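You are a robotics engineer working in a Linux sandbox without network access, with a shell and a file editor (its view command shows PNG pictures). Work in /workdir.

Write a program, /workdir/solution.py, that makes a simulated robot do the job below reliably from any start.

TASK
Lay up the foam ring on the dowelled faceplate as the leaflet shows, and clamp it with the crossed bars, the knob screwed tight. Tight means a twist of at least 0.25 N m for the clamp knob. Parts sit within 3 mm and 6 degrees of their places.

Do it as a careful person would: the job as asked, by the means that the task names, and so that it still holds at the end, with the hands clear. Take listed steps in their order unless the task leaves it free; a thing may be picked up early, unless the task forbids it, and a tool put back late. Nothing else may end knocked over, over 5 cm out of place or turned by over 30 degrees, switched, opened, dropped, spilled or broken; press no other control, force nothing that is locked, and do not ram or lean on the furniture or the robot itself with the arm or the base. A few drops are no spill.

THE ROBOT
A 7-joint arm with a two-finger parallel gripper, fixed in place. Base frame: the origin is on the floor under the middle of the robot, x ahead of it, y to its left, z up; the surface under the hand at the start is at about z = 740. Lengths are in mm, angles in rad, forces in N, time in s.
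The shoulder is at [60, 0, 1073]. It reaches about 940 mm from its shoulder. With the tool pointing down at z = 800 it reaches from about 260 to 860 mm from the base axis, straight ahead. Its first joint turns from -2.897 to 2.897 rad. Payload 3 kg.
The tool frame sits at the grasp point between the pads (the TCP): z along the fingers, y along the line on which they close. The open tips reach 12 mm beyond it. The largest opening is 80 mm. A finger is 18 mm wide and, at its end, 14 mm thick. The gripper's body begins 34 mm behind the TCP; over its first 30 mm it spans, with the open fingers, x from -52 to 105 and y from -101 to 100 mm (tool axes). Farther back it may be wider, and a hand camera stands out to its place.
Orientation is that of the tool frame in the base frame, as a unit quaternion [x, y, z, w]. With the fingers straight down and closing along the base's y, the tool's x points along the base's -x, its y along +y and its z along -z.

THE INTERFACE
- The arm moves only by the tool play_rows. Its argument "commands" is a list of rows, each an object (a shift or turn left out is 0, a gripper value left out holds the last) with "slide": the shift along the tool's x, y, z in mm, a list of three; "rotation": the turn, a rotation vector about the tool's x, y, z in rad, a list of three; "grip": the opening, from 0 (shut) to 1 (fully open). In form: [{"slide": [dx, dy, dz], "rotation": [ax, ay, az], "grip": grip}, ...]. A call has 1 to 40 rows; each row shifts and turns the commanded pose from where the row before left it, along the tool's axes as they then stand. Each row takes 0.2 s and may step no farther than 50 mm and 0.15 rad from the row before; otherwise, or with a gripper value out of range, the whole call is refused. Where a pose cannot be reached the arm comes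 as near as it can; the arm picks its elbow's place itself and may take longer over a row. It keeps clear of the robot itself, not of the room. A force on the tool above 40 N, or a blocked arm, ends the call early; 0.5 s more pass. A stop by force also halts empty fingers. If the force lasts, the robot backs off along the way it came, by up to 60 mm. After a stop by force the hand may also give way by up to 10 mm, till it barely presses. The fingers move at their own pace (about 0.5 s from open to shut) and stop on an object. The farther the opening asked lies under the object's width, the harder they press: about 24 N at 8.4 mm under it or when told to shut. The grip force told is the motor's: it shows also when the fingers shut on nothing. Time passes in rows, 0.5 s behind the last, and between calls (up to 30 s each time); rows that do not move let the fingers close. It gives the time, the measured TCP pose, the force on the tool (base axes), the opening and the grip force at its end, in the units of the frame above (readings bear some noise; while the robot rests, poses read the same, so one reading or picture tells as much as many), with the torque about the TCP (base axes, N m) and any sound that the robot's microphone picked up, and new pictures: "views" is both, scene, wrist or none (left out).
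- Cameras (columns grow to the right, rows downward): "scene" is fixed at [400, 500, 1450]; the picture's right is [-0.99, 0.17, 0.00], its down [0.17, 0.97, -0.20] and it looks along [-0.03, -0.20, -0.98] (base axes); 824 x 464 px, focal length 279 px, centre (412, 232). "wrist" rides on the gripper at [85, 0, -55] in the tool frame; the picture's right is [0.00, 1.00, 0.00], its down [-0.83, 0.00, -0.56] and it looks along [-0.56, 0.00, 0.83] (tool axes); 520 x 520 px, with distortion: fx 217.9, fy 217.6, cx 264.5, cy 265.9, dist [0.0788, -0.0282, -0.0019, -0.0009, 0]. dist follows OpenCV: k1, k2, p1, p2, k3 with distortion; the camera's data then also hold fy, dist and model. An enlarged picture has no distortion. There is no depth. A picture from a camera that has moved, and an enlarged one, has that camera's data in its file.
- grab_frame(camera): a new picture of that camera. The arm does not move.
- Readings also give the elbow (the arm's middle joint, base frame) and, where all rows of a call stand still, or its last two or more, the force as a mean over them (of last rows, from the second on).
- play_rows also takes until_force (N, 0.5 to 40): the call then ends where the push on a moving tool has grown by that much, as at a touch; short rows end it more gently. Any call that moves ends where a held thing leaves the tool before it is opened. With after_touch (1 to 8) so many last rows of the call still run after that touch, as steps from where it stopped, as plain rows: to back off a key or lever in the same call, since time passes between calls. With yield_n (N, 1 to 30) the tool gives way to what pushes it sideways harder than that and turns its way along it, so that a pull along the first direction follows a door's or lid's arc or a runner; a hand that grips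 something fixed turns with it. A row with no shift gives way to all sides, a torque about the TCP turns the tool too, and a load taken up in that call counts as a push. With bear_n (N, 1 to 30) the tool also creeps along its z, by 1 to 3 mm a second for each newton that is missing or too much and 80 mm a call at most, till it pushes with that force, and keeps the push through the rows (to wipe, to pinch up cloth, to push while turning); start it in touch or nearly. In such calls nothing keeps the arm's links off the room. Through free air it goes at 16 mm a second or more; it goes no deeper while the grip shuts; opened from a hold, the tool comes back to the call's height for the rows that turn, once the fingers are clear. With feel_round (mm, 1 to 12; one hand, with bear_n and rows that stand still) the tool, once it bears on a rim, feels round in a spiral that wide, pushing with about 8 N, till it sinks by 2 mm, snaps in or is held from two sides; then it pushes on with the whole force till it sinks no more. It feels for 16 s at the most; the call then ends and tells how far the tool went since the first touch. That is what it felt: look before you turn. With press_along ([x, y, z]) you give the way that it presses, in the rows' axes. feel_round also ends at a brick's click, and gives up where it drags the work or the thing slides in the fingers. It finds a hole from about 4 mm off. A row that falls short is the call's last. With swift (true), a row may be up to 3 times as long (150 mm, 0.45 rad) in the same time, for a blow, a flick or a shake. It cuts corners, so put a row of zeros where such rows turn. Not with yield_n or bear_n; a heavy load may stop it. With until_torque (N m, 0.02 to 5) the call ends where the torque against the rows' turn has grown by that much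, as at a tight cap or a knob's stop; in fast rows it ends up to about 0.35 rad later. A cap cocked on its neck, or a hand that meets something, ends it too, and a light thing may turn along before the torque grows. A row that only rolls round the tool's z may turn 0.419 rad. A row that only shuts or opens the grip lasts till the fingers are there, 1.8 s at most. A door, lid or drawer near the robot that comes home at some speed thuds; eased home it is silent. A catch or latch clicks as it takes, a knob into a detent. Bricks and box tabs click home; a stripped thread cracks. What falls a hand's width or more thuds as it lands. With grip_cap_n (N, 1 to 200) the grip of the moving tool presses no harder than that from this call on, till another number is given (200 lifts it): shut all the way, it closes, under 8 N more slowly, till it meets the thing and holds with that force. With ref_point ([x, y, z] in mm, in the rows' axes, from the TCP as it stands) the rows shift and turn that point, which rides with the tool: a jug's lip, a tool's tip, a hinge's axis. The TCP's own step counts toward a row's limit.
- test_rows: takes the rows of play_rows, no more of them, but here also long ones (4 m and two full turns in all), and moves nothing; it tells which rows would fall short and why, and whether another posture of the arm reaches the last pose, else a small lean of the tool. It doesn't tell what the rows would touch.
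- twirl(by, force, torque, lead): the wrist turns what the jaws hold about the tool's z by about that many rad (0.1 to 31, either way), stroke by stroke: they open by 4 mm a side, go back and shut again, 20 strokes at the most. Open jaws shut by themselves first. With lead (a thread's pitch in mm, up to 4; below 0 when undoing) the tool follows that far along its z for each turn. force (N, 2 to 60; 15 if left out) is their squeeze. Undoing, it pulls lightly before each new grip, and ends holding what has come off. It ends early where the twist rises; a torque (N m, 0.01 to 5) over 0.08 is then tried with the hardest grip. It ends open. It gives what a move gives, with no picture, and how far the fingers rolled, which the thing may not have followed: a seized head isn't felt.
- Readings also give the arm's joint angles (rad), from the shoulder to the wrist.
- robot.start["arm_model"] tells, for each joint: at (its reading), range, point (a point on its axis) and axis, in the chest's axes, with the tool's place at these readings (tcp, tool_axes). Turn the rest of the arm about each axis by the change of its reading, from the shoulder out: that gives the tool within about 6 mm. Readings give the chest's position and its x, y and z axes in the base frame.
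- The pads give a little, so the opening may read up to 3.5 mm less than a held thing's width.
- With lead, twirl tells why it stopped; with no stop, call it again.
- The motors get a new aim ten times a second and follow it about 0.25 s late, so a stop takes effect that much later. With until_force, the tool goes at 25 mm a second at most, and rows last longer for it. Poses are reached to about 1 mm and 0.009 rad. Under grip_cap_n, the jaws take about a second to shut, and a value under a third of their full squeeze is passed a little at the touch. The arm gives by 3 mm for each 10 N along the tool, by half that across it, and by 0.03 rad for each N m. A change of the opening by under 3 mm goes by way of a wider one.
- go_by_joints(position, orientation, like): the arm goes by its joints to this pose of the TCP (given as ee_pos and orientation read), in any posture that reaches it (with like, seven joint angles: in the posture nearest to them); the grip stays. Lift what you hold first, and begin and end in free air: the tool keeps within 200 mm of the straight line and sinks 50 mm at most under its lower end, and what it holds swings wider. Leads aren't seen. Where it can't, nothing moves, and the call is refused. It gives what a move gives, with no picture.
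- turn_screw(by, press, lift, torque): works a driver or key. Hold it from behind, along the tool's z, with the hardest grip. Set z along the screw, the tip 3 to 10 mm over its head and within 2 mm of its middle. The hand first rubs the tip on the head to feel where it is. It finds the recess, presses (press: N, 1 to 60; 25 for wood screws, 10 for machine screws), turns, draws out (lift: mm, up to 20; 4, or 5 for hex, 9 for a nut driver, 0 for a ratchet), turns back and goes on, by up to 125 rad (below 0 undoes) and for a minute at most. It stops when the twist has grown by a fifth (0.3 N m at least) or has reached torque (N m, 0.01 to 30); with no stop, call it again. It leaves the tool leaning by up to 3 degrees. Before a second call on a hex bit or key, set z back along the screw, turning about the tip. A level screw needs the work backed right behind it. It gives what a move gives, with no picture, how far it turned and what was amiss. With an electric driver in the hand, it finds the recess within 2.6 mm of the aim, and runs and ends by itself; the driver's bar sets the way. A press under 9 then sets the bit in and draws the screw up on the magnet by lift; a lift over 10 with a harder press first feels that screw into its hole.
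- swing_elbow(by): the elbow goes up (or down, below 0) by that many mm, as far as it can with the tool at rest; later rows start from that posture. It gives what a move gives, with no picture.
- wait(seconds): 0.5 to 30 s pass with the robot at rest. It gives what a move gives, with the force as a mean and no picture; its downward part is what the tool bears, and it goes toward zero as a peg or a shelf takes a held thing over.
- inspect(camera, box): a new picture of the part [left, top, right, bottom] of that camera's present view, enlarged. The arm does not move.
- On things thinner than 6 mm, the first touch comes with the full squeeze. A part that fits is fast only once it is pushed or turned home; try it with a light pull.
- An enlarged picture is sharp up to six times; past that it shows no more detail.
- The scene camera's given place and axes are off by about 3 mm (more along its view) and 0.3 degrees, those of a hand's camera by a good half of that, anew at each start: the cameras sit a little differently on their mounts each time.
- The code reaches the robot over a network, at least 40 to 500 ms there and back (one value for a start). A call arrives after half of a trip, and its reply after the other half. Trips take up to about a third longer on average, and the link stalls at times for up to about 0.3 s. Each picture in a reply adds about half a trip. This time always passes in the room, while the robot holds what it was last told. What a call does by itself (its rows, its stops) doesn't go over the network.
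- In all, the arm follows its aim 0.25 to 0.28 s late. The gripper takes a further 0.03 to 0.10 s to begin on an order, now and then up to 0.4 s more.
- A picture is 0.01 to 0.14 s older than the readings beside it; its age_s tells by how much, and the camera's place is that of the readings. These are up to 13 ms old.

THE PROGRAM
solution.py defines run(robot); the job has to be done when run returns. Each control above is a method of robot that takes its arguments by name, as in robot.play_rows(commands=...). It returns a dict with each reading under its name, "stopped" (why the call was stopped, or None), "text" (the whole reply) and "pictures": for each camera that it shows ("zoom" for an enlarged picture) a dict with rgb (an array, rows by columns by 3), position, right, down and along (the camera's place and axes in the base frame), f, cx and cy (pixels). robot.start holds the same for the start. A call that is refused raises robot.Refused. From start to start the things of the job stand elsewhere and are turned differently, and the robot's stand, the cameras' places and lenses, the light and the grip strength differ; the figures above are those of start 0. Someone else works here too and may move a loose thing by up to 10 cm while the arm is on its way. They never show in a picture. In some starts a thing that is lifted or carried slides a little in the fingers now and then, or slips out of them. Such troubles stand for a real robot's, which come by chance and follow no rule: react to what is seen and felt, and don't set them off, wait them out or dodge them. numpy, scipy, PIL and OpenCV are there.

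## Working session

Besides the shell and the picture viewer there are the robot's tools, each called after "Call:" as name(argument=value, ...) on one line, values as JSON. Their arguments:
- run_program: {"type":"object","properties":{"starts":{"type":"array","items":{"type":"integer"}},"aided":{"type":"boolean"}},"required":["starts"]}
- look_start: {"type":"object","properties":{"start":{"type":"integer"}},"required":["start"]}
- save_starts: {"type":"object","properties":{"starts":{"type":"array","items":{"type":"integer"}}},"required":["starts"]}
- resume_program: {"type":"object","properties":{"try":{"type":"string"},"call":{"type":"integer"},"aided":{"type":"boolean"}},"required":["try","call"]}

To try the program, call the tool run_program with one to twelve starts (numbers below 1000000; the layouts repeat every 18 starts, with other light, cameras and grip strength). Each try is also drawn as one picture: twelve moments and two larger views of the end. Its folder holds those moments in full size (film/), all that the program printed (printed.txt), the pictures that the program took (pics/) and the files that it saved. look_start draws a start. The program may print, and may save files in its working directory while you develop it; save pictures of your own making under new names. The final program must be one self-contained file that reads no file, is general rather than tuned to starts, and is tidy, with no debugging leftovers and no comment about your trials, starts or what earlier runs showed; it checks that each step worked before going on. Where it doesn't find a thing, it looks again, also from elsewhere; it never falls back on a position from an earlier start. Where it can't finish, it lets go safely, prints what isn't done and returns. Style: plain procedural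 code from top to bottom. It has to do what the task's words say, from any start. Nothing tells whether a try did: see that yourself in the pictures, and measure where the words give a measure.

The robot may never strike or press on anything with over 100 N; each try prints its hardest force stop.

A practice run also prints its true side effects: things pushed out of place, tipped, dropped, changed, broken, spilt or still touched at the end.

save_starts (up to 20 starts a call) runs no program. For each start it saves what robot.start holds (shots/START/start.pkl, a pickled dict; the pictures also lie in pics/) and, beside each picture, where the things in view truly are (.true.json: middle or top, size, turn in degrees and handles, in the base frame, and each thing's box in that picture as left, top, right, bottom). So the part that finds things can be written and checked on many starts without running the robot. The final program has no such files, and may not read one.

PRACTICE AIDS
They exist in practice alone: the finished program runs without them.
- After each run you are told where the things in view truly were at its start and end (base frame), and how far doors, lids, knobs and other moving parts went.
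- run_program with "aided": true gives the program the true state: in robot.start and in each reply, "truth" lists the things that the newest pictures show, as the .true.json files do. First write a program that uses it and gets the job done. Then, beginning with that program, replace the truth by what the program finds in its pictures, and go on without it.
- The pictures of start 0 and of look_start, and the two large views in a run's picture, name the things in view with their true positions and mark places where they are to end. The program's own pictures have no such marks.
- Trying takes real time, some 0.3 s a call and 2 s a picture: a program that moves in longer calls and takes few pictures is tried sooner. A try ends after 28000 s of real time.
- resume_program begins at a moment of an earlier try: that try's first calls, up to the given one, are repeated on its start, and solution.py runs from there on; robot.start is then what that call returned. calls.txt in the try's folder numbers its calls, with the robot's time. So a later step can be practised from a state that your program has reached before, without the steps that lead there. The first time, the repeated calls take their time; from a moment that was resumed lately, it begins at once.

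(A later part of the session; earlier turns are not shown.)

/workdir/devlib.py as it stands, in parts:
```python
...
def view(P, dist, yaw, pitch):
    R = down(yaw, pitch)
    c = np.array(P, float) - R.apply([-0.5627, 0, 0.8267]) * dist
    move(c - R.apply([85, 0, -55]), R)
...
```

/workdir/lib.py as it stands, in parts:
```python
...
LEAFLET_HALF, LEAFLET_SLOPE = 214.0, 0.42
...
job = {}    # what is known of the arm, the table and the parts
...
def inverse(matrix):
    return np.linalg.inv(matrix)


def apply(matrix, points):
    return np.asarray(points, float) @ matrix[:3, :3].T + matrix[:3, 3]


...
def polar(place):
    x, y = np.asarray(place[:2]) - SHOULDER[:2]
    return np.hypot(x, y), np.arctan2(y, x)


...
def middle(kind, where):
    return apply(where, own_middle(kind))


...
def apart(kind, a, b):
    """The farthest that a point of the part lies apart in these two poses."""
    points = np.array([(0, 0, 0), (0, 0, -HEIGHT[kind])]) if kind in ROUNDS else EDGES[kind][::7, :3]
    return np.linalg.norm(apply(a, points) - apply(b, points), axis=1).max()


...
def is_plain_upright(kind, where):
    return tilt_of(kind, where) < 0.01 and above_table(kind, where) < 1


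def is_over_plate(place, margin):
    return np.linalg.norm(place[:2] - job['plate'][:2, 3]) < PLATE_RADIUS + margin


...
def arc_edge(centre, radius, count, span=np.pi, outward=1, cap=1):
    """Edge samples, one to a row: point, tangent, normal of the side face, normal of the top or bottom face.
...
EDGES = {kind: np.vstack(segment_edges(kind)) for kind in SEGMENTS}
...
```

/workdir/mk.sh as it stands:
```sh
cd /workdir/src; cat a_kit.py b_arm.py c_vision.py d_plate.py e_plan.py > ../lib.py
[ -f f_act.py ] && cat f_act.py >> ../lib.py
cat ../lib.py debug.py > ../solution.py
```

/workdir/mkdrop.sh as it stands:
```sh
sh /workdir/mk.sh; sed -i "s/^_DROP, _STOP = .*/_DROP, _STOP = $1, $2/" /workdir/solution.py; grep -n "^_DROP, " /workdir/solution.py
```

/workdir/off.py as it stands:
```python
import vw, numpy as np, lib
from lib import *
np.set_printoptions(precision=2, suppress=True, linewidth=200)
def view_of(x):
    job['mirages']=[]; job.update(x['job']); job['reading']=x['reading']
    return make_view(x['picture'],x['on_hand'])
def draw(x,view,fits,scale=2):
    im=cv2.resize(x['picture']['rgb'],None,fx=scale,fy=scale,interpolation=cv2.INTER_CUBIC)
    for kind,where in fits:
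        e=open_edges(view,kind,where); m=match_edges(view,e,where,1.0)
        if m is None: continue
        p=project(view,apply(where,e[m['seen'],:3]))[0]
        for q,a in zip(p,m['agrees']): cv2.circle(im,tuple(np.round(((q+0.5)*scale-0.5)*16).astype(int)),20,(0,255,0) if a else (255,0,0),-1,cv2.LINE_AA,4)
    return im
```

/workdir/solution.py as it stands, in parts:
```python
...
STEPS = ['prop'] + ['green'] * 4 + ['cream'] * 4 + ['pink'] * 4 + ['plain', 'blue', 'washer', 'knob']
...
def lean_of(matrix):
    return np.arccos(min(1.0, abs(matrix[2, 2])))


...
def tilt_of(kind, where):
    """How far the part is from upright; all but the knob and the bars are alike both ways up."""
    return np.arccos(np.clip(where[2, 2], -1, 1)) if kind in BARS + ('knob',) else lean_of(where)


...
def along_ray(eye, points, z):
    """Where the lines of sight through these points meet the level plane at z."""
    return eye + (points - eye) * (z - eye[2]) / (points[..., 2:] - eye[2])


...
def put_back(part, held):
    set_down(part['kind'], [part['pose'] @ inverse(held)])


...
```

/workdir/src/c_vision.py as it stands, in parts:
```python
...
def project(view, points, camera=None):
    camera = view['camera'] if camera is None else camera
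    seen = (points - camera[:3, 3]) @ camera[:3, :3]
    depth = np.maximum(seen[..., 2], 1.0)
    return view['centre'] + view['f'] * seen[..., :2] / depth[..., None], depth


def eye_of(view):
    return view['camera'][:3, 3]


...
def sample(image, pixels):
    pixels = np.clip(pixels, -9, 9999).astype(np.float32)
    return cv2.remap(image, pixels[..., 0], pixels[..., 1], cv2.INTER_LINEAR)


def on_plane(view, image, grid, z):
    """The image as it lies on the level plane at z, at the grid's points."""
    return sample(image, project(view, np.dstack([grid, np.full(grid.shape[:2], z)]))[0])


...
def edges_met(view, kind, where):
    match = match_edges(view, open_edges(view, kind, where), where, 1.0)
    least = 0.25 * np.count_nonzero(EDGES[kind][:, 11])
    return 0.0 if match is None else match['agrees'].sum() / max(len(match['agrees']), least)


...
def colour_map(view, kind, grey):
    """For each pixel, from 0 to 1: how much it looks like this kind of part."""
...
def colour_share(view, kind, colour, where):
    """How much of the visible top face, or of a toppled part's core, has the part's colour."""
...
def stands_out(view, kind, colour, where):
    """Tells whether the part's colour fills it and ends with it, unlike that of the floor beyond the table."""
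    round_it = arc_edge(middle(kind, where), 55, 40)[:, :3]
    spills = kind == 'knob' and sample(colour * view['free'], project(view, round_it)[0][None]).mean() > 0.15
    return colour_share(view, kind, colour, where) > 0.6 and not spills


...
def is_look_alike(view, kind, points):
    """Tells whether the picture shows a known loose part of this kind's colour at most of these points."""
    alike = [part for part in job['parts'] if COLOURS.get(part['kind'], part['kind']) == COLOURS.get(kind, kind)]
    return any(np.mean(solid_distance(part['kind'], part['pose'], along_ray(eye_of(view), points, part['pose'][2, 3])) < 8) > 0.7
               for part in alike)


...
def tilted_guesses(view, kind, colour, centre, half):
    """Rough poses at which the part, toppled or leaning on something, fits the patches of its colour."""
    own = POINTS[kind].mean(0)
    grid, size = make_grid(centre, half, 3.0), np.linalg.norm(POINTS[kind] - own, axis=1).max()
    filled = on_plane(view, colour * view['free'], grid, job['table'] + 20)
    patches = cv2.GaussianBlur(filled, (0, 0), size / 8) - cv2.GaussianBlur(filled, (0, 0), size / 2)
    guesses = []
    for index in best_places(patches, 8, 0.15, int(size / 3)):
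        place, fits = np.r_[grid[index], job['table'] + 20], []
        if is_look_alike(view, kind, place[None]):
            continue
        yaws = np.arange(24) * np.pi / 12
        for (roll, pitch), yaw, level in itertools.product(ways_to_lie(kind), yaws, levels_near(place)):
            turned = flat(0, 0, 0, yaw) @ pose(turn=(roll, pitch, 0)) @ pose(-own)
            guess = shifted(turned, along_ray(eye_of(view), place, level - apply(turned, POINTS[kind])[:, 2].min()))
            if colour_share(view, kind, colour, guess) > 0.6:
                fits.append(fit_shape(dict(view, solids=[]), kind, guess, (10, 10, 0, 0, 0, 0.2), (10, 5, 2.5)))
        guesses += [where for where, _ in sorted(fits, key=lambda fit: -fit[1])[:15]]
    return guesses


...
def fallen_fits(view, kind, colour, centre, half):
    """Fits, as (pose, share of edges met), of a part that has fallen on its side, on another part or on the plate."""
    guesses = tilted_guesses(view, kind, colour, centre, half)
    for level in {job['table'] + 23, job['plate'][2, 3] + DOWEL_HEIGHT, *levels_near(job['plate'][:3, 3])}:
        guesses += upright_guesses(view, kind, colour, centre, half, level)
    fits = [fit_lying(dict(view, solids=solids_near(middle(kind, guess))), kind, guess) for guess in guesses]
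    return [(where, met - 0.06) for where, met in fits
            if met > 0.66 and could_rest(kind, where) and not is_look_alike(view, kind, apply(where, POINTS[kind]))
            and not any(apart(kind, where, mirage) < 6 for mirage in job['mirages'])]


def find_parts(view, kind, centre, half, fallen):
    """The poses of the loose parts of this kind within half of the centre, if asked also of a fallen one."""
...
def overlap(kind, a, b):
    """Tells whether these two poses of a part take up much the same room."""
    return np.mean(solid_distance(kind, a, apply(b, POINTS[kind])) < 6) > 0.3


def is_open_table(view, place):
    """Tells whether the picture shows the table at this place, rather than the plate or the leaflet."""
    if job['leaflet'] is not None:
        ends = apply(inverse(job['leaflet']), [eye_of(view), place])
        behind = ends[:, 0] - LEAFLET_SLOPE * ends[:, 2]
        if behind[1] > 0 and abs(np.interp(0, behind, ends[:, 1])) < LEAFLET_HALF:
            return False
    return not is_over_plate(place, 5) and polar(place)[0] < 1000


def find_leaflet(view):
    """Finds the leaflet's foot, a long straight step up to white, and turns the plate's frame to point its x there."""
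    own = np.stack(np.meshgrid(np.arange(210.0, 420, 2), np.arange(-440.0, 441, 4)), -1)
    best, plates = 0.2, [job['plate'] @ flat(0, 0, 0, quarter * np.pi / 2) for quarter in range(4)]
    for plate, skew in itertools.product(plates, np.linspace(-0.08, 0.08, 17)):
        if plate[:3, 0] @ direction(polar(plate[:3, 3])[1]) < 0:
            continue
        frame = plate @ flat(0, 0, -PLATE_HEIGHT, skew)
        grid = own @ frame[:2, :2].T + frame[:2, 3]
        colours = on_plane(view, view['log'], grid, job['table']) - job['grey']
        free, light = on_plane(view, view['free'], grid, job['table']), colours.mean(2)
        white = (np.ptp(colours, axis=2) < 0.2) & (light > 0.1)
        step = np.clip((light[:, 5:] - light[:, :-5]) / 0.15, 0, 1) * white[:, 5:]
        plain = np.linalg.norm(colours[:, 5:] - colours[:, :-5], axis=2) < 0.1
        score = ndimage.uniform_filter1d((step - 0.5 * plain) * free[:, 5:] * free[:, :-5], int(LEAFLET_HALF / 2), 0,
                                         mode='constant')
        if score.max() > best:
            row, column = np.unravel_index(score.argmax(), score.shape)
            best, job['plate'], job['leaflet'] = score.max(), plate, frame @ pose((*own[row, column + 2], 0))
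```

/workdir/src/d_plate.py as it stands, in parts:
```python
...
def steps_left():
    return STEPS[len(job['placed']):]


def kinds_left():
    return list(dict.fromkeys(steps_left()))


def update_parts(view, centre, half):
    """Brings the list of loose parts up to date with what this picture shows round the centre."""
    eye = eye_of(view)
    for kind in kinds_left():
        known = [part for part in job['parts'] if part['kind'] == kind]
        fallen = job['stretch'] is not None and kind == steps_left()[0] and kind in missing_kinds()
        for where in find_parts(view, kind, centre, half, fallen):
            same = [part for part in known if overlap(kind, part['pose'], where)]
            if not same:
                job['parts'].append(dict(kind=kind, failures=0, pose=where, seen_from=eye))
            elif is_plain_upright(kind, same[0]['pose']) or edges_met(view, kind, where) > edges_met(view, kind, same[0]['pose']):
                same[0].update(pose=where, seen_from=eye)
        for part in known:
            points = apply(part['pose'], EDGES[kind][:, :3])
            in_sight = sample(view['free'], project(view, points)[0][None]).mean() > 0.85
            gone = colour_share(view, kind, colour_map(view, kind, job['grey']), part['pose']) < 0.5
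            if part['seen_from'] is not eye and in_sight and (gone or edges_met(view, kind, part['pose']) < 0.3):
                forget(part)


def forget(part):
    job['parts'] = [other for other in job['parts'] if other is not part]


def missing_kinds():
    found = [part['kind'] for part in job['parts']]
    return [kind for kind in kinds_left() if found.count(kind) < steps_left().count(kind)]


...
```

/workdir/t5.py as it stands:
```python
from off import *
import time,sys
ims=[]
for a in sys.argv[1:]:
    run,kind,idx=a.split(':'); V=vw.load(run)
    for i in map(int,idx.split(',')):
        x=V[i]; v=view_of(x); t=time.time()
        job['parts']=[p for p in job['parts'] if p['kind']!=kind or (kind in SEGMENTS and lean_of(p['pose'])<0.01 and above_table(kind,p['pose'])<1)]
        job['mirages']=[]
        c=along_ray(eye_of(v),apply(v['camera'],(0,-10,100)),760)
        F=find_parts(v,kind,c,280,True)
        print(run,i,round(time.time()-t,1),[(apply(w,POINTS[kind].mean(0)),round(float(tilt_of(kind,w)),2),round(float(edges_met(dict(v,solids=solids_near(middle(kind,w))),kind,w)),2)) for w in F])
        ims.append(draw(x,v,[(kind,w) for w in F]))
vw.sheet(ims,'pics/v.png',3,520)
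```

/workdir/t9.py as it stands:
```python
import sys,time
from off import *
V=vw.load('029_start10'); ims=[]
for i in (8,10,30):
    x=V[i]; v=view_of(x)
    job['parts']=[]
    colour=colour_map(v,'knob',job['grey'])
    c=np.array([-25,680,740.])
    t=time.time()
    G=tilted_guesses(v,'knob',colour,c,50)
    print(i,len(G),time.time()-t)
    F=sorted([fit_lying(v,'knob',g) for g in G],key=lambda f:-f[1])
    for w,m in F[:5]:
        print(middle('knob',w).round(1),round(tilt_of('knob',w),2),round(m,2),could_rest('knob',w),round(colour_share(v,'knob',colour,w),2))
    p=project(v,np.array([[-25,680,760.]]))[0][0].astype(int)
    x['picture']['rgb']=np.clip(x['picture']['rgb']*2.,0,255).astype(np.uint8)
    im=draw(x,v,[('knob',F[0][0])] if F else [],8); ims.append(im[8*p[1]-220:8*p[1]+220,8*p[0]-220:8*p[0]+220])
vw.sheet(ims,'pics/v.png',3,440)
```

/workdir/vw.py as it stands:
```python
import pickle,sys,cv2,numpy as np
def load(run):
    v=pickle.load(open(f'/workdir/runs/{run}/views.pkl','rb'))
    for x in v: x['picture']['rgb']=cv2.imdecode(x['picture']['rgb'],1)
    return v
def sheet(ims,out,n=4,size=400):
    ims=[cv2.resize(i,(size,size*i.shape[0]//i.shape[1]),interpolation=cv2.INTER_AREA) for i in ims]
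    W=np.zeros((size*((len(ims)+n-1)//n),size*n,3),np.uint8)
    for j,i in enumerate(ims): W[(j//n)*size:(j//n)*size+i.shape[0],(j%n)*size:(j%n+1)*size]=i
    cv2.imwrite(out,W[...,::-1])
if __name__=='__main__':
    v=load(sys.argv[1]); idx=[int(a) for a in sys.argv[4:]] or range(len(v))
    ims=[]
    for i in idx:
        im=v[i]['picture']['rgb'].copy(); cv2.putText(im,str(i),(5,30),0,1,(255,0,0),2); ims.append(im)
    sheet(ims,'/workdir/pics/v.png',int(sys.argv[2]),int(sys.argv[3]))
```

View /workdir/pics/v.png

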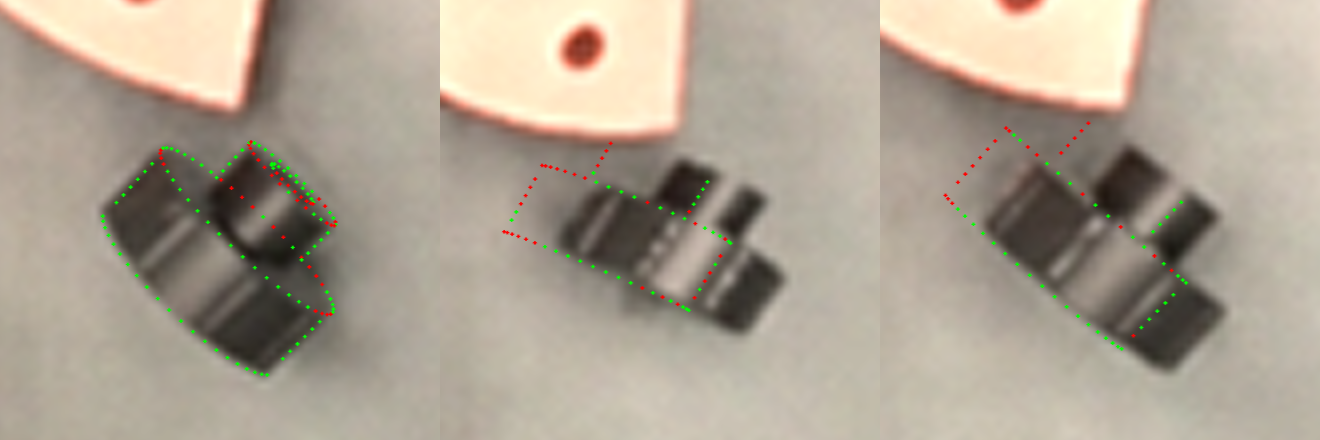

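```bash
cd /workdir; python3 - <<'EOF'
def sub(f,a,b):
    s=open(f).read(); assert s.count(a)==1,(f,a,s.count(a)); open(f,'w').write(s.replace(a,b))
sub('src/c_vision.py','''    filled = on_plane(view, colour * view['free'], grid, job['table'] + 20)
''','''    filled = ndimage.grey_closing(on_plane(view, colour * view['free'], grid, job['table'] + 20), 5)
''')
sub('src/c_vision.py','''    round_it = arc_edge(middle(kind, where), 55, 40)[:, :3]
    spills = kind == 'knob' and sample(colour * view['free'], project(view, round_it)[0][None]).mean() > 0.15
''','''    ring = project(view, arc_edge(middle(kind, where), 55, 40)[:, :3])[0][None]
    spills = kind == 'knob' and sample(colour * view['free'], ring).sum() > 0.15 * sample(view['free'], ring).sum()
''')
s=open('src/d_plate.py').read()
a=s.index('def update_parts'); b=s.index('def forget')
s=s[:a]+'''def is_lost(kind):
    """Tells whether the part that is due has been found once and is now missing."""
    return job['stretch'] is not None and kind == steps_left()[0] and kind in missing_kinds()


def update_kind(view, kind, centre, half):
    eye, known = eye_of(view), [part for part in job['parts'] if part['kind'] == kind]
    for where in find_parts(view, kind, centre, half, is_lost(kind)):
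        same = next((part for part in known if overlap(kind, part['pose'], where)), None)
        if same is None:
            job['parts'].append(dict(kind=kind, failures=0, pose=where, seen_from=eye))
        elif is_plain_upright(kind, same['pose']) or edges_met(view, kind, where) > edges_met(view, kind, same['pose']):
            same.update(pose=where, seen_from=eye)
    for part in known:
        points = apply(part['pose'], EDGES[kind][:, :3])
        in_sight = sample(view['free'], project(view, points)[0][None]).mean() > 0.85
        gone = colour_share(view, kind, colour_map(view, kind, job['grey']), part['pose']) < 0.5
        if part['seen_from'] is not eye and in_sight and (gone or edges_met(view, kind, part['pose']) < 0.3):
            forget(part)


def update_parts(view, centre, half):
    """Brings the list of loose parts up to date with what this picture shows round the centre."""
    for kind in kinds_left():
        was_lost = is_lost(kind)
        update_kind(view, kind, centre, half)
        if is_lost(kind) and not was_lost:
            update_kind(view, kind, centre, half)


'''+s[b:]
open('src/d_plate.py','w').write(s)
EOF
sh mk.sh; python3 t9.py;  python3 t5.py 029_start10:knob:4,8,10,11,13,19,29,30,33
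```

```text
8 15 0.6435151100158691
[-19.3 692.5 762.6] 1.57 0.71 True 0.95
[-19.3 692.5 762.6] 1.57 0.7 True 0.95
[-19.3 692.5 762.6] 1.57 0.7 True 0.95
[-19.3 692.5 762.6] 1.57 0.7 True 0.95
[-23.2 683.  772. ] 0.69 0.61 True 0.82
10 15 0.6435234546661377
[-19.1 693.6 762.6] 1.57 0.83 True 0.73
[-19.1 693.6 762.6] 1.57 0.83 True 0.73
[-18.9 693.5 762.6] 1.57 0.83 True 0.73
[-21.9 690.2 765.3] 0.95 0.6 True 0.73
[-22.  690.  765.9] 0.94 0.57 True 0.73
30 15 0.649594783782959
[-19.6 693.1 762.6] 1.57 0.98 True 0.81
[-19.6 693.1 762.6] 1.57 0.98 True 0.81
[-19.6 693.1 762.6] 1.57 0.98 True 0.81
[-19.6 693.1 762.6] 1.57 0.97 True 0.81
[ -8.7 676.9 761.4] 1.51 0.52 True 0.74
029_start10 4 6.1 [(array([521.48, 487.76, 754.47]), 3.14, 0.86)]
029_start10 8 15.1 [(array([-27.47, 681.33, 762.63]), 1.57, 0.71)]
029_start10 10 13.7 [(array([-27.42, 682.54, 762.63]), 1.57, 0.83)]
029_start10 11 8.0 []
029_start10 13 18.5 []
029_start10 19 7.9 []
029_start10 29 1.2 []
029_start10 30 12.5 [(array([-27.86, 682.02, 762.63]), 1.57, 0.98)]
029_start10 33 14.2 []
```

```bash
cd /workdir; cat > t11.py <<'EOF'
from off import *
import sys,time,re
for run in sys.argv[1:]:
    L=open(f'runs/{run}/log.txt').read().split('\n'); V=vw.load(run); n=None
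    for l in L:
        m=re.search(r'VIEW (\d+)',l)
        if m: n=int(m.group(1))
        m=re.search(r'FALLEN (\w+) (.*)',l)
        if m and m.group(2)!='[]' and m.group(1)!='knob':
            kind=m.group(1); x=V[n]; v=view_of(x); job['mirages']=[]; t=time.time()
            c=along_ray(eye_of(v),apply(v['camera'],(0,-10,100)),760)
            F=find_parts(v,kind,c,280,True)
            old=re.findall(r'\]\), ([\d.]+), ([\d.]+)',m.group(2))
            new=[(str(round(float(tilt_of(kind,w)),2)),str(round(float(edges_met(v,kind,w)),2))) for w in F]
            print(run,n,kind,'same' if sorted(old)==sorted(new) else (old,new),round(time.time()-t))
EOF
(python3 t11.py 028_start10 028_start12 026_start13 026_start15 > /tmp/a.txt 2>&1 &) ; python3 t11.py 028_start17 028_start4 027_start11 027_start13 027_start16 > /tmp/b.txt 2>&1; sleep 30; cat /tmp/a.txt /tmp/b.txt | cut -c1-200
cat >> src/debug.py <<'EOF'
_FIRST = None
if _FIRST:
    _look_round = look_round
    def look_round():
        r = _look_round()
        STEPS.remove(_FIRST); STEPS.insert(0, _FIRST)
        return r
    class _Done(Exception): pass
    _bring = bring_onto_pins
    def bring_onto_pins(kind, held, seat):
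        if not _DROP:
            print('recovered all', kind, lean_of(held)); put_back(*job['carried']); raise _Done()
        return _bring(kind, held, seat)
    _run2 = run
    def run(robot):
        try: _run2(robot)
        except _Done: pass
EOF
cat > mkfirst.sh <<'EOF'
sh /workdir/mkdrop.sh "$2" 99; sed -i "s/^_FIRST = None/_FIRST = '$1'/" /workdir/solution.py
EOF
sh mkfirst.sh knob "[('knob',0),('knob',0)]"
```

```text
028_start17 35 cream same 14
028_start17 57 pink same 10
028_start17 79 plain same 4
028_start17 90 blue same 17
028_start17 100 washer ([('0.0', '0.78')], [('1.54', '0.98'), ('0.0', '0.78')]) 21
028_start4 35 cream same 12
028_start4 59 pink same 19
028_start4 81 plain same 4
028_start4 91 blue same 17
028_start4 101 washer same 28
027_start16 15 prop ([('1.57', '0.69')], [('1.57', '0.68')]) 5
027_start16 19 prop ([('0.0', '0.93')], [('0.0', '0.92')]) 4
1705:_DROP, _STOP = [('knob',0),('knob',0)], 99
```

```bash
cd /workdir; sleep 60; cat /tmp/a.txt | cut -c1-200; python3 t5.py 028_start17:washer:100
```

```text
028_start17 100 26.0 [(array([599.41, 756.99, 758.57]), 1.54, 0.98), (array([409.13, 682.08, 745.69]), 0.0, 0.78)]
```

View /workdir/pics/v.png

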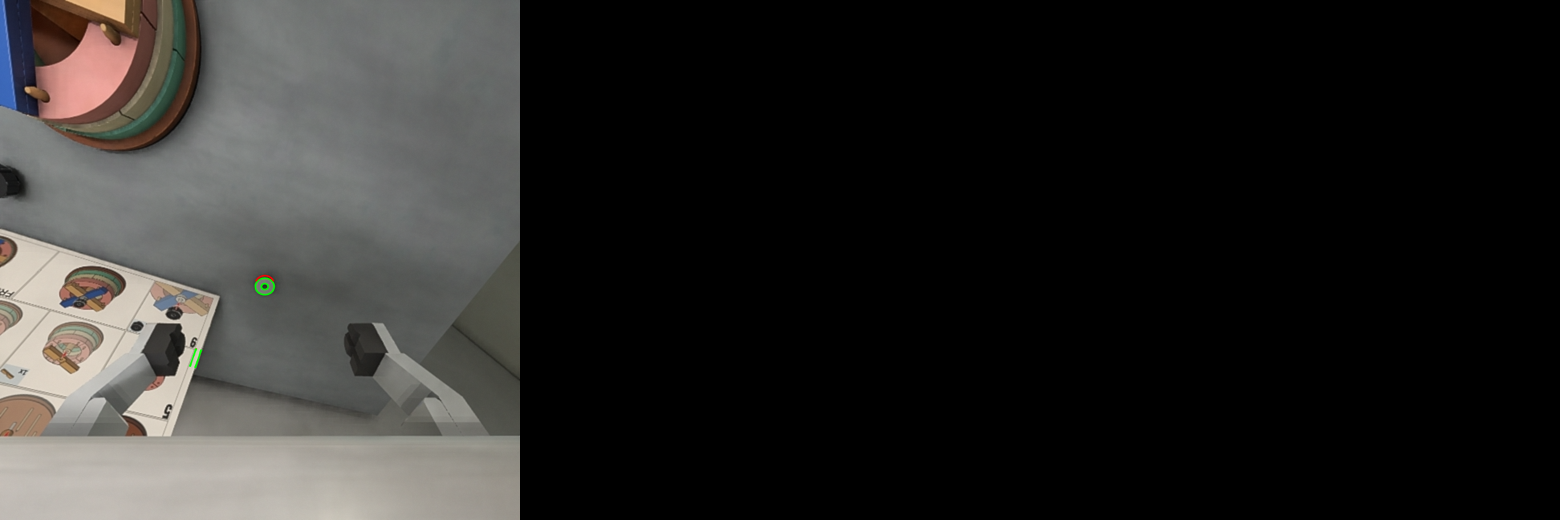

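```bash
cd /workdir; cat /tmp/a.txt | cut -c1-200; python3 - <<'EOF'
def sub(f,a,b):
    s=open(f).read(); assert s.count(a)==1,(f,a,s.count(a)); open(f,'w').write(s.replace(a,b))
s=open('src/c_vision.py').read()
a=s.index('def is_open_table'); b=s.index('def find_leaflet')
s=s[:a]+'''def is_behind_leaflet(view, place):
    if job['leaflet'] is None:
        return False
    ends = apply(inverse(job['leaflet']), [eye_of(view), place])
    behind = ends[:, 0] - LEAFLET_SLOPE * ends[:, 2]
    return behind[1] > 0 and abs(np.interp(0, behind, ends[:, 1])) < LEAFLET_HALF + 5


def is_open_table(view, place):
    """Tells whether the picture shows the table at this place, rather than the plate or the leaflet."""
    return not is_behind_leaflet(view, place) and not is_over_plate(place, 5) and polar(place)[0] < 1000


'''+s[b:]
open('src/c_vision.py','w').write(s)
sub('src/c_vision.py',"        if is_look_alike(view, kind, place[None]):\n","        if is_look_alike(view, kind, place[None]) or is_behind_leaflet(view, place):\n")
sub('src/c_vision.py',"""            and not any(apart(kind, where, mirage) < 6 for mirage in job['mirages'])]""","""            and not is_behind_leaflet(view, middle(kind, where))
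            and not any(apart(kind, where, mirage) < 6 for mirage in job['mirages'])]""")
EOF
sh mkfirst.sh knob "[('knob',0),('knob',0)]"; python3 t5.py 028_start17:washer:100
```

```text
028_start10 35 cream same 11
028_start10 57 pink same 8
028_start10 67 pink same 7
028_start10 87 plain same 4
028_start10 97 blue same 12
028_start10 108 washer same 30
028_start12 35 cream same 13
028_start12 57 pink ([('0.0', '0.99'), ('0.02', '0.99')], [('0.0', '0.99'), ('0.01', '0.98')]) 10
028_start12 77 plain same 5
028_start12 82 plain same 5
028_start12 92 blue same 17
028_start12 102 washer ([('1.33', '1.0'), ('0.0', '0.84')], [('0.0', '0.84')]) 27
026_start13 15 prop same 5
026_start13 19 prop ([('0.0', '0.91')], [('0.0', '0.93')]) 4
026_start13 24 prop same 5
026_start13 34 green ([('0.05', '0.9')], [('0.0', '1.0'), ('0.0', '0.84')]) 10
026_start13 40 green same 7
026_start13 46 green same 11
026_start15 15 prop ([('1.57', '0.7')], []) 5
026_start15 20 prop same 4
026_start15 23 prop ([('1.57', '0.71')], [('1.57', '0.69')]) 4
026_start15 26 prop ([('1.57', '0.7')], [('1.57', '0.74')]) 5
026_start15 29 prop ([('1.57', '0.85')], [('1.57', '0.84')]) 3
026_start15 32 prop ([('0.0', '0.96')], [('0.0', '0.97')]) 3
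026_start15 37 prop ([('0.0', '0.93')], [('0.0', '0.92')]) 6
026_start15 47 green same 10
026_start15 53 green same 10
026_start15 59 green same 11
026_start15 62 green ([('0.0', '1.0'), ('0.0', '0.98')], [('0.0', '0.98')]) 7
1709:_DROP, _STOP = [('knob',0),('knob',0)], 99
028_start17 100 16.1 [(array([409.13, 682.08, 745.69]), 0.0, 0.78)]
```

Call:
run_program(starts=[4,12,10,1])

```text
start 4: the program ran to its end; ended at 154 s after 76 calls; force stops 0; side effects: none; picture: runs/030_start4/film.png
truly, at the start (base frame, mm): green foam segment middle [399.0, 451.0, 752.0], turned -3.0 degrees; green foam segment middle [650.0, 545.0, 752.0], turned 13.0 degrees; green foam segment middle [400.0, -94.0, 752.0], turned -179.0 degrees; green foam segment middle [590.0, 42.0, 752.0], turned 178.0 degrees; cream foam segment middle [417.0, 538.0, 752.0], turned 0.0 degrees; cream foam segment middle [656.0, 651.0, 752.0], turned -4.0 degrees; cream foam segment middle [392.0, 83.0, 752.0], turned 178.0 degrees; cream foam segment middle [589.0, -41.0, 752.0], turned 178.0 degrees; pink foam segment middle [455.0, 636.0, 752.0], turned 5.0 degrees; pink foam segment middle [585.0, 433.0, 752.0], turned 3.0 degrees; pink foam segment middle [415.0, -13.0, 752.0], turned -177.0 degrees; pink foam segment middle [595.0, -172.0, 752.0], turned -95.0 degrees; centre prop middle [661.0, 237.0, 777.0], turned -92.0 degrees; plain clamp bar middle [421.0, 726.0, 750.0], turned -166.0 degrees; blue clamp bar middle [425.0, -240.0, 750.0], turned 75.0 degrees; thick washer middle [712.0, 93.0, 745.0], turned -18.0 degrees
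truly, at the end (base frame, mm): green foam segment middle [399.0, 451.0, 752.0], turned -3.0 degrees; green foam segment middle [650.0, 545.0, 752.0], turned 13.0 degrees; green foam segment middle [400.0, -94.0, 752.0], turned -179.0 degrees; green foam segment middle [590.0, 42.0, 752.0], turned 178.0 degrees; cream foam segment middle [417.0, 538.0, 752.0], turned 0.0 degrees; cream foam segment middle [656.0, 651.0, 752.0], turned -4.0 degrees; cream foam segment middle [392.0, 83.0, 752.0], turned 178.0 degrees; cream foam segment middle [589.0, -41.0, 752.0], turned 178.0 degrees; pink foam segment middle [455.0, 636.0, 752.0], turned 5.0 degrees; pink foam segment middle [585.0, 433.0, 752.0], turned 3.0 degrees; pink foam segment middle [415.0, -13.0, 752.0], turned -177.0 degrees; pink foam segment middle [595.0, -172.0, 752.0], turned -95.0 degrees; centre prop middle [661.0, 237.0, 777.0], turned -92.0 degrees; plain clamp bar middle [421.0, 726.0, 750.0], turned -166.0 degrees; blue clamp bar middle [425.0, -240.0, 750.0], turned 75.0 degrees; thick washer middle [712.0, 93.0, 745.0], turned -18.0 degrees
recovered all knob 0.0
cpu 36 views 25 placed 0

start 12: the program ran to its end; ended at 478 s after 161 calls; force stops 0; side effects: none; picture: runs/030_start12/film.png
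truly, at the start (base frame, mm): green foam segment middle [488.0, -336.0, 752.0], turned -91.0 degrees; green foam segment middle [580.0, -532.0, 752.0], turned -88.0 degrees; green foam segment middle [-47.0, -354.0, 752.0], turned 90.0 degrees; green foam segment middle [136.0, -522.0, 752.0], turned 88.0 degrees; cream foam segment middle [593.0, -353.0, 752.0], turned -96.0 degrees; cream foam segment middle [662.0, -535.0, 752.0], turned -92.0 degrees; cream foam segment middle [129.0, -321.0, 752.0], turned 92.0 degrees; cream foam segment middle [40.0, -535.0, 752.0], turned 89.0 degrees; pink foam segment middle [825.0, -405.0, 752.0], turned -86.0 degrees; pink foam segment middle [496.0, -535.0, 752.0], turned -92.0 degrees; pink foam segment middle [41.0, -345.0, 752.0], turned 91.0 degrees; pink foam segment middle [-51.0, -576.0, 752.0], turned -77.0 degrees; centre prop middle [413.0, -650.0, 777.0], turned 174.0 degrees; plain clamp bar middle [743.0, -471.0, 750.0], turned -88.0 degrees; blue clamp bar middle [-200.0, -404.0, 750.0], turned -164.0 degrees; thick washer middle [397.0, -583.0, 745.0], turned 106.0 degrees
truly, at the end (base frame, mm): green foam segment middle [488.0, -336.0, 752.0], turned -91.0 degrees; green foam segment middle [580.0, -532.0, 752.0], turned -88.0 degrees; green foam segment middle [-47.0, -354.0, 752.0], turned 90.0 degrees; green foam segment middle [136.0, -522.0, 752.0], turned 88.0 degrees; cream foam segment middle [593.0, -353.0, 752.0], turned -96.0 degrees; cream foam segment middle [662.0, -535.0, 752.0], turned -92.0 degrees; cream foam segment middle [129.0, -321.0, 752.0], turned 92.0 degrees; cream foam segment middle [40.0, -535.0, 752.0], turned 89.0 degrees; pink foam segment middle [825.0, -405.0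, 752.0], turned -86.0 degrees; pink foam segment middle [496.0, -535.0, 752.0], turned -92.0 degrees; pink foam segment middle [41.0, -345.0, 752.0], turned 91.0 degrees; pink foam segment middle [-52.0, -578.0, 752.0], turned -76.0 degrees; centre prop middle [413.0, -650.0, 777.0], turned 174.0 degrees; plain clamp bar middle [743.0, -471.0, 750.0], turned -88.0 degrees; blue clamp bar middle [-200.0, -404.0, 750.0], turned -164.0 degrees; thick washer middle [397.0, -583.0, 745.0], turned 106.0 degrees
recovered all knob 0.002829738540800651
cpu 163 views 45 placed 0

start 10: the program ran to its end; ended at 222 s after 102 calls; force stops 0; side effects: none; picture: runs/030_start10/film.png
truly, at the start (base frame, mm): green foam segment middle [248.0, 460.0, 752.0], turned 47.0 degrees; green foam segment middle [320.0, 648.0, 752.0], turned 43.0 degrees; green foam segment middle [654.0, 53.0, 752.0], turned -124.0 degrees; green foam segment middle [671.0, 348.0, 752.0], turned 52.0 degrees; cream foam segment middle [158.0, 532.0, 752.0], turned 41.0 degrees; cream foam segment middle [266.0, 714.0, 752.0], turned 43.0 degrees; cream foam segment middle [547.0, 222.0, 752.0], turned -135.0 degrees; cream foam segment middle [742.0, 269.0, 752.0], turned -131.0 degrees; pink foam segment middle [21.0, 606.0, 752.0], turned -49.0 degrees; pink foam segment middle [370.0, 576.0, 752.0], turned 49.0 degrees; pink foam segment middle [571.0, 136.0, 752.0], turned -134.0 degrees; pink foam segment middle [746.0, -45.0, 752.0], turned 62.0 degrees; centre prop middle [413.0, 723.0, 777.0], turned 83.0 degrees; plain clamp bar middle [92.0, 740.0, 750.0], turned 95.0 degrees; blue clamp bar middle [880.0, 138.0, 750.0], turned -5.0 degrees; thick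 washer middle [534.0, 561.0, 745.0], turned 37.0 degrees
truly, at the end (base frame, mm): green foam segment middle [248.0, 460.0, 752.0], turned 47.0 degrees; green foam segment middle [320.0, 648.0, 752.0], turned 43.0 degrees; green foam segment middle [654.0, 53.0, 752.0], turned -124.0 degrees; green foam segment middle [671.0, 348.0, 752.0], turned 52.0 degrees; cream foam segment middle [158.0, 532.0, 752.0], turned 41.0 degrees; cream foam segment middle [266.0, 714.0, 752.0], turned 43.0 degrees; cream foam segment middle [547.0, 222.0, 752.0], turned -135.0 degrees; cream foam segment middle [742.0, 269.0, 752.0], turned -131.0 degrees; pink foam segment middle [21.0, 606.0, 752.0], turned -49.0 degrees; pink foam segment middle [370.0, 576.0, 752.0], turned 49.0 degrees; pink foam segment middle [571.0, 136.0, 752.0], turned -134.0 degrees; pink foam segment middle [746.0, -45.0, 752.0], turned 62.0 degrees; centre prop middle [413.0, 723.0, 777.0], turned 83.0 degrees; plain clamp bar middle [92.0, 740.0, 750.0], turned 95.0 degrees; blue clamp bar middle [880.0, 138.0, 750.0], turned -5.0 degrees; thick washer middle [534.0, 561.0, 745.0], turned 37.0 degrees
recovered all knob 0.0028276774181766945
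cpu 72 views 30 placed 0

start 1: the program ran to its end; ended at 2240 s after 334 calls; force stops 0; side effects: none; picture: runs/030_start1/film.png
truly, at the start (base frame, mm): green foam segment middle [172.0, 521.0, 752.0], turned 57.0 degrees; green foam segment middle [265.0, 745.0, 752.0], turned 41.0 degrees; green foam segment middle [573.0, 154.0, 752.0], turned -138.0 degrees; green foam segment middle [581.0, 401.0, 752.0], turned -136.0 degrees; cream foam segment middle [120.0, 608.0, 752.0], turned 44.0 degrees; cream foam segment middle [148.0, 790.0, 752.0], turned -112.0 degrees; cream foam segment middle [445.0, 279.0, 752.0], turned -144.0 degrees; cream foam segment middle [684.0, 342.0, 752.0], turned 74.0 degrees; pink foam segment middle [27.0, 639.0, 752.0], turned 50.0 degrees; pink foam segment middle [323.0, 658.0, 752.0], turned 48.0 degrees; pink foam segment middle [495.0, 198.0, 752.0], turned -135.0 degrees; pink foam segment middle [797.0, 113.0, 752.0], turned 43.0 degrees; centre prop middle [494.0, 632.0, 777.0], turned 64.0 degrees; plain clamp bar middle [-75.0, 762.0, 750.0], turned -71.0 degrees; blue clamp bar middle [682.0, 152.0, 750.0], turned 45.0 degrees; thick washer middle [449.0, 581.0, 745.0], turned -96.0 degrees
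truly, at the end (base frame, mm): green foam segment middle [172.0, 521.0, 752.0], turned 57.0 degrees; green foam segment middle [265.0, 745.0, 752.0], turned 41.0 degrees; green foam segment middle [573.0, 154.0, 752.0], turned -138.0 degrees; green foam segment middle [581.0, 401.0, 752.0], turned -136.0 degrees; cream foam segment middle [120.0, 608.0, 752.0], turned 44.0 degrees; cream foam segment middle [148.0, 790.0, 752.0], turned -112.0 degrees; cream foam segment middle [445.0, 279.0, 752.0], turned -144.0 degrees; cream foam segment middle [684.0, 342.0, 752.0], turned 74.0 degrees; pink foam segment middle [27.0, 639.0, 752.0], turned 50.0 degrees; pink foam segment middle [323.0, 658.0, 752.0], turned 48.0 degrees; pink foam segment middle [495.0, 198.0, 752.0], turned -135.0 degrees; pink foam segment middle [797.0, 113.0, 752.0], turned 43.0 degrees; centre prop middle [494.0, 632.0, 777.0], turned 64.0 degrees; plain clamp bar middle [-75.0, 762.0, 750.0], turned -71.0 degrees; blue clamp bar middle [682.0, 152.0, 750.0], turned 45.0 degrees; thick washer middle [449.0, 582.0, 745.0], turned -96.0 degrees
Not done: knob, prop, green, green, green, green, cream, cream, cream, cream, pink, pink, pink, pink, plain, blue, washer
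cpu 1515 views 146 placed 0
```

```bash
cd /workdir; for s in 4 12 10 1; do echo "== $s"; grep -E "DROPPED|FALLEN|STAND|MOVING|pick |GONE|slide |SHORT|set_grip 0|creep False" runs/030_start$s/log.txt | cut -c1-150 | head -42; done
```

```text
== 4
  27   62.0 set_grip 0.0 -> 42.4
  28   62.0 pick knob True lean 0.00 turn -1.75 r 599
  31   64.7 DROPPED at [635.7 169.  935. ]
  40   79.6 find_parts FALLEN knob [(array([636.58, 169.32, 768.65]), 0.0, 0.89)]
  48  101.9 set_grip 0.0 -> 43.4
  49  101.9 pick knob True lean 0.00 turn -1.47 r 600
  52  104.6 DROPPED at [635.8 169.7 938.1]
  61  118.9 find_parts FALLEN knob [(array([636.53, 169.24, 768.65]), 0.0, 0.9)]
  69  143.8 set_grip 0.0 -> 42.9
  70  143.8 pick knob True lean 0.00 turn -1.64 r 601
  73  150.4 creep False z 762.4 err [0.32 0.02 3.9 ] rot [-0.   -0.    0.03] F [0.0, 1.2, -0.6]
== 12
  26   67.7 find_parts FALLEN knob [(array([ 196.14, -613.97,  768.7 ]), 0.0, 0.85)]
  26   67.7 look_closely GONE knob
  26   67.7 pick knob False lean 0.00 turn 2.01 r 644
  32   85.8 set_grip 0.0 -> 42.2
  33   85.8 pick knob True lean 0.00 turn -0.22 r 628
  36   88.8 DROPPED at [ 197.4 -613.6  938.5]
  45  103.1 find_parts FALLEN knob [(array([ 428.84, -517.9 ,  740.7 ]), 3.14, 0.88)]
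  47  111.4 plan_moving MOVING True
  53  127.3 set_grip 0.0 -> 43.3
  54  127.3 pick knob True lean 0.10 turn 0.21 r 636
  58  140.5 creep False z 758.3 err [ 0.75 -1.74  4.6 ] rot [ 3.88 -2.46  1.73] F [0.1, -0.9, -0.2]
  64  148.1 stand_up STAND UP tilt 3.14 True
  70  165.3 set_grip 0.0 -> 42.9
  71  165.3 pick knob True lean 0.40 turn 2.07 r 695
  74  176.4 follow SHORT z 785.6 err [-1.45 -3.64 12.21] rot [-10.4    0.91   0.05] F [-0.3, 0.4, -1.3] | stopped in row 9: the arm was blocked (forea
  74  176.4 creep False z 785.6 err [-1.45 -3.64 12.21] rot [-10.4    0.91   0.05] F [-0.3, 0.4, -1.3]
  80  186.8 stand_up STAND UP tilt 1.75 True
  86  202.8 set_grip 0.0 -> 43.3
  87  202.8 pick knob True lean 0.00 turn 1.90 r 674
  90  205.9 DROPPED at [-204.  -621.6  937.3]
  99  223.5 find_parts FALLEN knob []
 101  242.0 find_parts FALLEN knob []
 103  260.3 find_parts FALLEN knob []
 105  272.9 find_parts FALLEN knob []
 107  295.5 find_parts FALLEN knob []
 110  323.5 find_parts FALLEN knob []
 112  332.0 find_parts FALLEN knob []
 114  341.0 find_parts FALLEN knob [(array([-195.33, -494.35,  740.7 ]), 3.14, 0.84)]
 120  364.1 set_grip 0.0 -> 41.8
 121  364.1 pick knob True lean 0.40 turn 2.86 r 556
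 125  378.8 creep False z 763.8 err [ 0.35 -0.64  2.41] rot [-4.74  0.25  1.82] F [0.5, 0.6, 0.3]
 131  389.5 find_parts FALLEN knob [(array([-246.9 , -636.33,  762.7 ]), 1.57, 0.66)]
 131  389.5 stand_up STAND UP tilt 1.75 True
 137  425.1 set_grip 0.0 -> 42.6
 138  425.1 pick knob True lean 1.17 turn 2.45 r 700
 142  439.7 creep False z 762.2 err [-1.55 -1.24  2.67] rot [4.37 1.94 0.56] F [0.4, -0.5, 0.9]
 154  466.1 set_grip 0.0 -> 42.9
 155  466.1 pick knob True lean 0.00 turn 2.17 r 688
 158  473.6 creep False z 762.5 err [-0.26 -0.62  4.1 ] rot [-0.    0.   -0.13] F [1.1, -0.3, -0.3]
== 10
  27   61.7 set_grip 0.0 -> 43.6
  28   61.7 pick knob True lean 0.00 turn -0.05 r 721
  31   64.2 DROPPED at [614.3 458.6 938. ]
  40   76.6 find_parts FALLEN knob [(array([601.76, 477.37, 767.82]), 0.8, 0.87)]
  42   86.1 plan_moving MOVING False
  42   86.1 stand_up STAND UP tilt 0.80 False
  46  100.7 creep False z 795.5 err [-0.33  1.54  5.43] rot [ 3.27  2.3  -0.06] F [0.2, -0.6, -0.3]
  51  106.9 find_parts FALLEN knob [(array([627.75, 469.6 , 767.82]), 0.8, 0.68)]
  51  106.9 slide knob [-25.87 -10.72   0.  ] lean 0.00
  57  123.5 set_grip 0.0 -> 42.3
  58  123.5 pick knob True lean 0.65 turn -0.17 r 731
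  62  134.0 creep False z 767.8 err [ 3.07 -0.73  3.97] rot [-4.78  0.62 -3.5 ] F [-0.3, 0.5, 1.9]
  74  154.7 set_grip 0.0 -> 42.3
  75  154.7 pick knob True lean 0.00 turn -0.44 r 408
  78  157.6 DROPPED at [432.2 165.4 936.3]
  87  170.4 find_parts FALLEN knob [(array([432.81, 165.5 , 768.42]), 0.0, 0.8)]
  95  209.9 set_grip 0.0 -> 42.7
  96  209.9 pick knob True lean 0.00 turn -0.37 r 407
  99  219.0 creep False z 762.6 err [ 0.02 -0.43  4.  ] rot [ 0.    0.   -0.03] F [0.2, -0.7, 1.4]
== 1
  27   65.2 set_grip 0.0 -> 43.2
  28   65.2 pick knob True lean 0.00 turn 0.47 r 746
  31   68.0 DROPPED at [571.  542.4 935.9]
  40   81.2 find_parts FALLEN knob [(array([373.81, 589.15, 740.49]), 3.14, 0.76)]
  42   89.6 plan_moving MOVING True
  48  105.4 set_grip 0.0 -> 41.9
  49  105.4 pick knob True lean 0.60 turn 0.70 r 668
  53  118.0 creep False z 757.1 err [-1.71 -1.14  3.61] rot [ 0.64 -4.99 -0.35] F [-1.0, -0.3, -0.2]
  59  128.6 find_parts FALLEN knob []
  59  128.6 stand_up STAND UP tilt 3.14 True
  61  147.6 find_parts FALLEN knob []
  63  161.6 find_parts FALLEN knob []
  65  186.5 find_parts FALLEN knob []
  67  212.2 find_parts FALLEN knob []
  69  218.4 find_parts FALLEN knob []
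  71  227.2 find_parts FALLEN knob []
  73  240.8 find_parts FALLEN knob []
  75  259.0 find_parts FALLEN knob []
  77  278.3 find_parts FALLEN knob []
  79  294.6 find_parts FALLEN knob []
  81  314.2 find_parts FALLEN knob [(array([658.68,  -6.2 , 740.49]), 3.14, 0.87)]
  86  350.3 find_parts FALLEN knob [(array([649.38,  -9.54, 767.89]), 0.8, 0.68)]
  86  350.3 look_closely GONE knob
  86  350.3 pick knob False lean 0.88 turn -1.63 r 599
  86  350.3 stand_up STAND UP tilt 3.14 True
  91  374.8 find_parts FALLEN knob []
  91  374.8 look_closely GONE knob
  91  374.8 pick knob False lean 0.60 turn 0.65 r 593
  91  374.8 stand_up STAND UP tilt 0.80 True
  93  395.2 find_parts FALLEN knob []
  95  416.4 find_parts FALLEN knob []
  97  437.9 find_parts FALLEN knob []
  99  462.6 find_parts FALLEN knob []
 101  468.8 find_parts FALLEN knob []
 103  476.4 find_parts FALLEN knob []
 105  489.8 find_parts FALLEN knob []
 107  514.8 find_parts FALLEN knob [(array([658.35,  -5.98, 740.49]), 3.14, 0.83)]
 113  546.1 find_parts FALLEN knob []
 113  546.1 look_closely GONE knob
 113  546.1 pick knob False lean 0.88 turn -1.59 r 598
 113  546.1 stand_up STAND UP tilt 3.14 True
 115  565.7 find_parts FALLEN knob []
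```

```bash
cd /workdir; grep -v "  fit" runs/030_start1/log.txt | sed -n 22,40p | cut -c1-170; grep -E "VIEW" runs/030_start1/log.txt | awk '$1>=79 && $1<=92'; grep -B2 -A3 "forea" runs/030_start12/log.txt | cut -c1-200; grep -i -m3 "blocked" runs/030_start12/calls.txt | cut -c1-600; grep -v "  fit" runs/030_start12/log.txt | sed -n 10,20p | cut -c1-170; grep "  fit" runs/030_start12/log.txt | head -4
```

```text
  28   65.2 first_hold misjudged [-0.57 -0.01  0.41]
  28   65.2 pick knob True lean 0.00 turn 0.47 r 746
  30   67.0 HEARD thud
  30   68.0 set_grip 70.0 -> 70.0
  31   68.0 WAIT [571.0, 542.4, 935.9] [571.0, 542.4, 935.9] [0.749, 0.764, 0.093, 1.281, -0.065, 1.1, -0.445] [0.749, 0.764, 0.093, 1.281, -0.065, 1.1, -0.445]
  31   68.0 DROPPED at [571.  542.4 935.9]
  32   70.7 set_grip 52.0 -> 52.1
  36   75.8 VIEW 13 fell_on_pins
  36   75.8 fell_on_pins FELL False
  38   78.2 VIEW 14 look_over
  40   81.2 VIEW 15 look_over
  40   81.2 find_parts FALLEN knob [(array([373.81, 589.15, 740.49]), 3.14, 0.76)]
  40   81.2 update_parts missing [] n 17
  42   89.6 VIEW 16 look_over
  42   89.6 update_parts missing [] n 17
  42   89.6 plan_moving MOVING True
  44   98.0 VIEW 17 look_closely
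  45  100.7 creep True z 779.1 err [-0.14 -0.06 -0.39] rot [-2.1  -0.22 -3.36] F [-0.1, -0.5, -0.5]
  46  102.8 creep True z 760.2 err [-0.94  0.54 -0.29] rot [ 0.7  -0.97  2.93] F [-0.6, 0.7, 0.9]
  79  294.6 VIEW 29 look_over
  81  314.2 VIEW 30 look_over
  83  343.3 VIEW 31 look_closely
  86  350.3 VIEW 32 look_over
  88  369.8 VIEW 33 look_closely
  91  374.8 VIEW 34 look_over
  71  165.3 first_hold misjudged [0. 0. 0.]
  71  165.3 pick knob True lean 0.40 turn 2.07 r 695
  74  176.4 follow SHORT z 785.6 err [-1.45 -3.64 12.21] rot [-10.4    0.91   0.05] F [-0.3, 0.4, -1.3] | stopped in row 9: the arm was blocked (forearm on 
  74  176.4 creep False z 785.6 err [-1.45 -3.64 12.21] rot [-10.4    0.91   0.05] F [-0.3, 0.4, -1.3]
  75  177.6 set_grip 52.0 -> 52.1
  80  186.8 VIEW 24 look_over
  17   34.4 VIEW 8 look_over
  17   34.4 update_parts missing ['green', 'pink', 'plain', 'blue'] n 12
  19   41.6 VIEW 9 look_over
  19   41.6 update_parts missing ['green', 'pink', 'blue'] n 14
  21   50.4 VIEW 10 look_over
  21   50.4 update_parts missing [] n 17
  23   60.7 VIEW 11 look_closely
  26   67.7 VIEW 12 look_over
  26   67.7 find_parts FALLEN knob [(array([ 196.14, -613.97,  768.7 ]), 0.0, 0.85)]
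  26   67.7 update_parts missing [] n 17
  26   67.7 look_closely GONE knob
  23   60.7   fit look_closely knob met 0.00 [1.11 1.19 0.  ] [ 0.   -0.    0.01] at [ 256.67 -624.52  740.7 ]
  23   60.7   fit look_closely knob met 0.00 [ 0.72 -0.94  0.  ] [ 0.   -0.    0.02] at [ 249.27 -630.78  768.7 ]
  23   60.7   fit look_closely knob met 0.00 [ 3.48 -0.15 -0.02] [2.96 3.95 0.16] at [ 260.15 -624.53  740.72]
  23   60.7   fit look_closely knob met 0.00 [-2.15  0.48  0.  ] [ 0.    0.   -0.01] at [ 244.26 -616.36  768.7 ]
```

```bash
cd /workdir; sed -n 72,77p runs/030_start12/calls.txt | cut -c1-300; ls runs/030_start12 runs/030_start12/film; python3 - <<'EOF'
import vw,cv2
A=vw.load('030_start1');B=vw.load('030_start12')
ims=[]
for V,i in ((A,19),(A,20),(A,22),(A,30),(A,31),(A,33),(B,11),(B,24),(B,29)):
    im=V[i]['picture']['rgb'].copy(); cv2.putText(im,str(i),(5,30),0,1,(255,0,0),2); ims.append(im)
vw.sheet(ims,'pics/v.png',3,420)
EOF
```

```text
72 167.2 s play_rows
73 173.9 s play_rows
74 176.4 s play_rows
75 177.6 s play_rows
76 178.7 s play_rows
77 180.0 s play_rows
runs/030_start12:
calls.txt
film
film.png
log.txt
pics
printed.txt
solution.py
states.pkl
views.pkl

runs/030_start12/film:
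00_0s.png
01_16s.png
02_50s.png
03_79s.png
04_97s.png
05_126s.png
06_158s.png
07_198s.png
08_242s.png
09_321s.png
10_417s.png
11_478s.png
```

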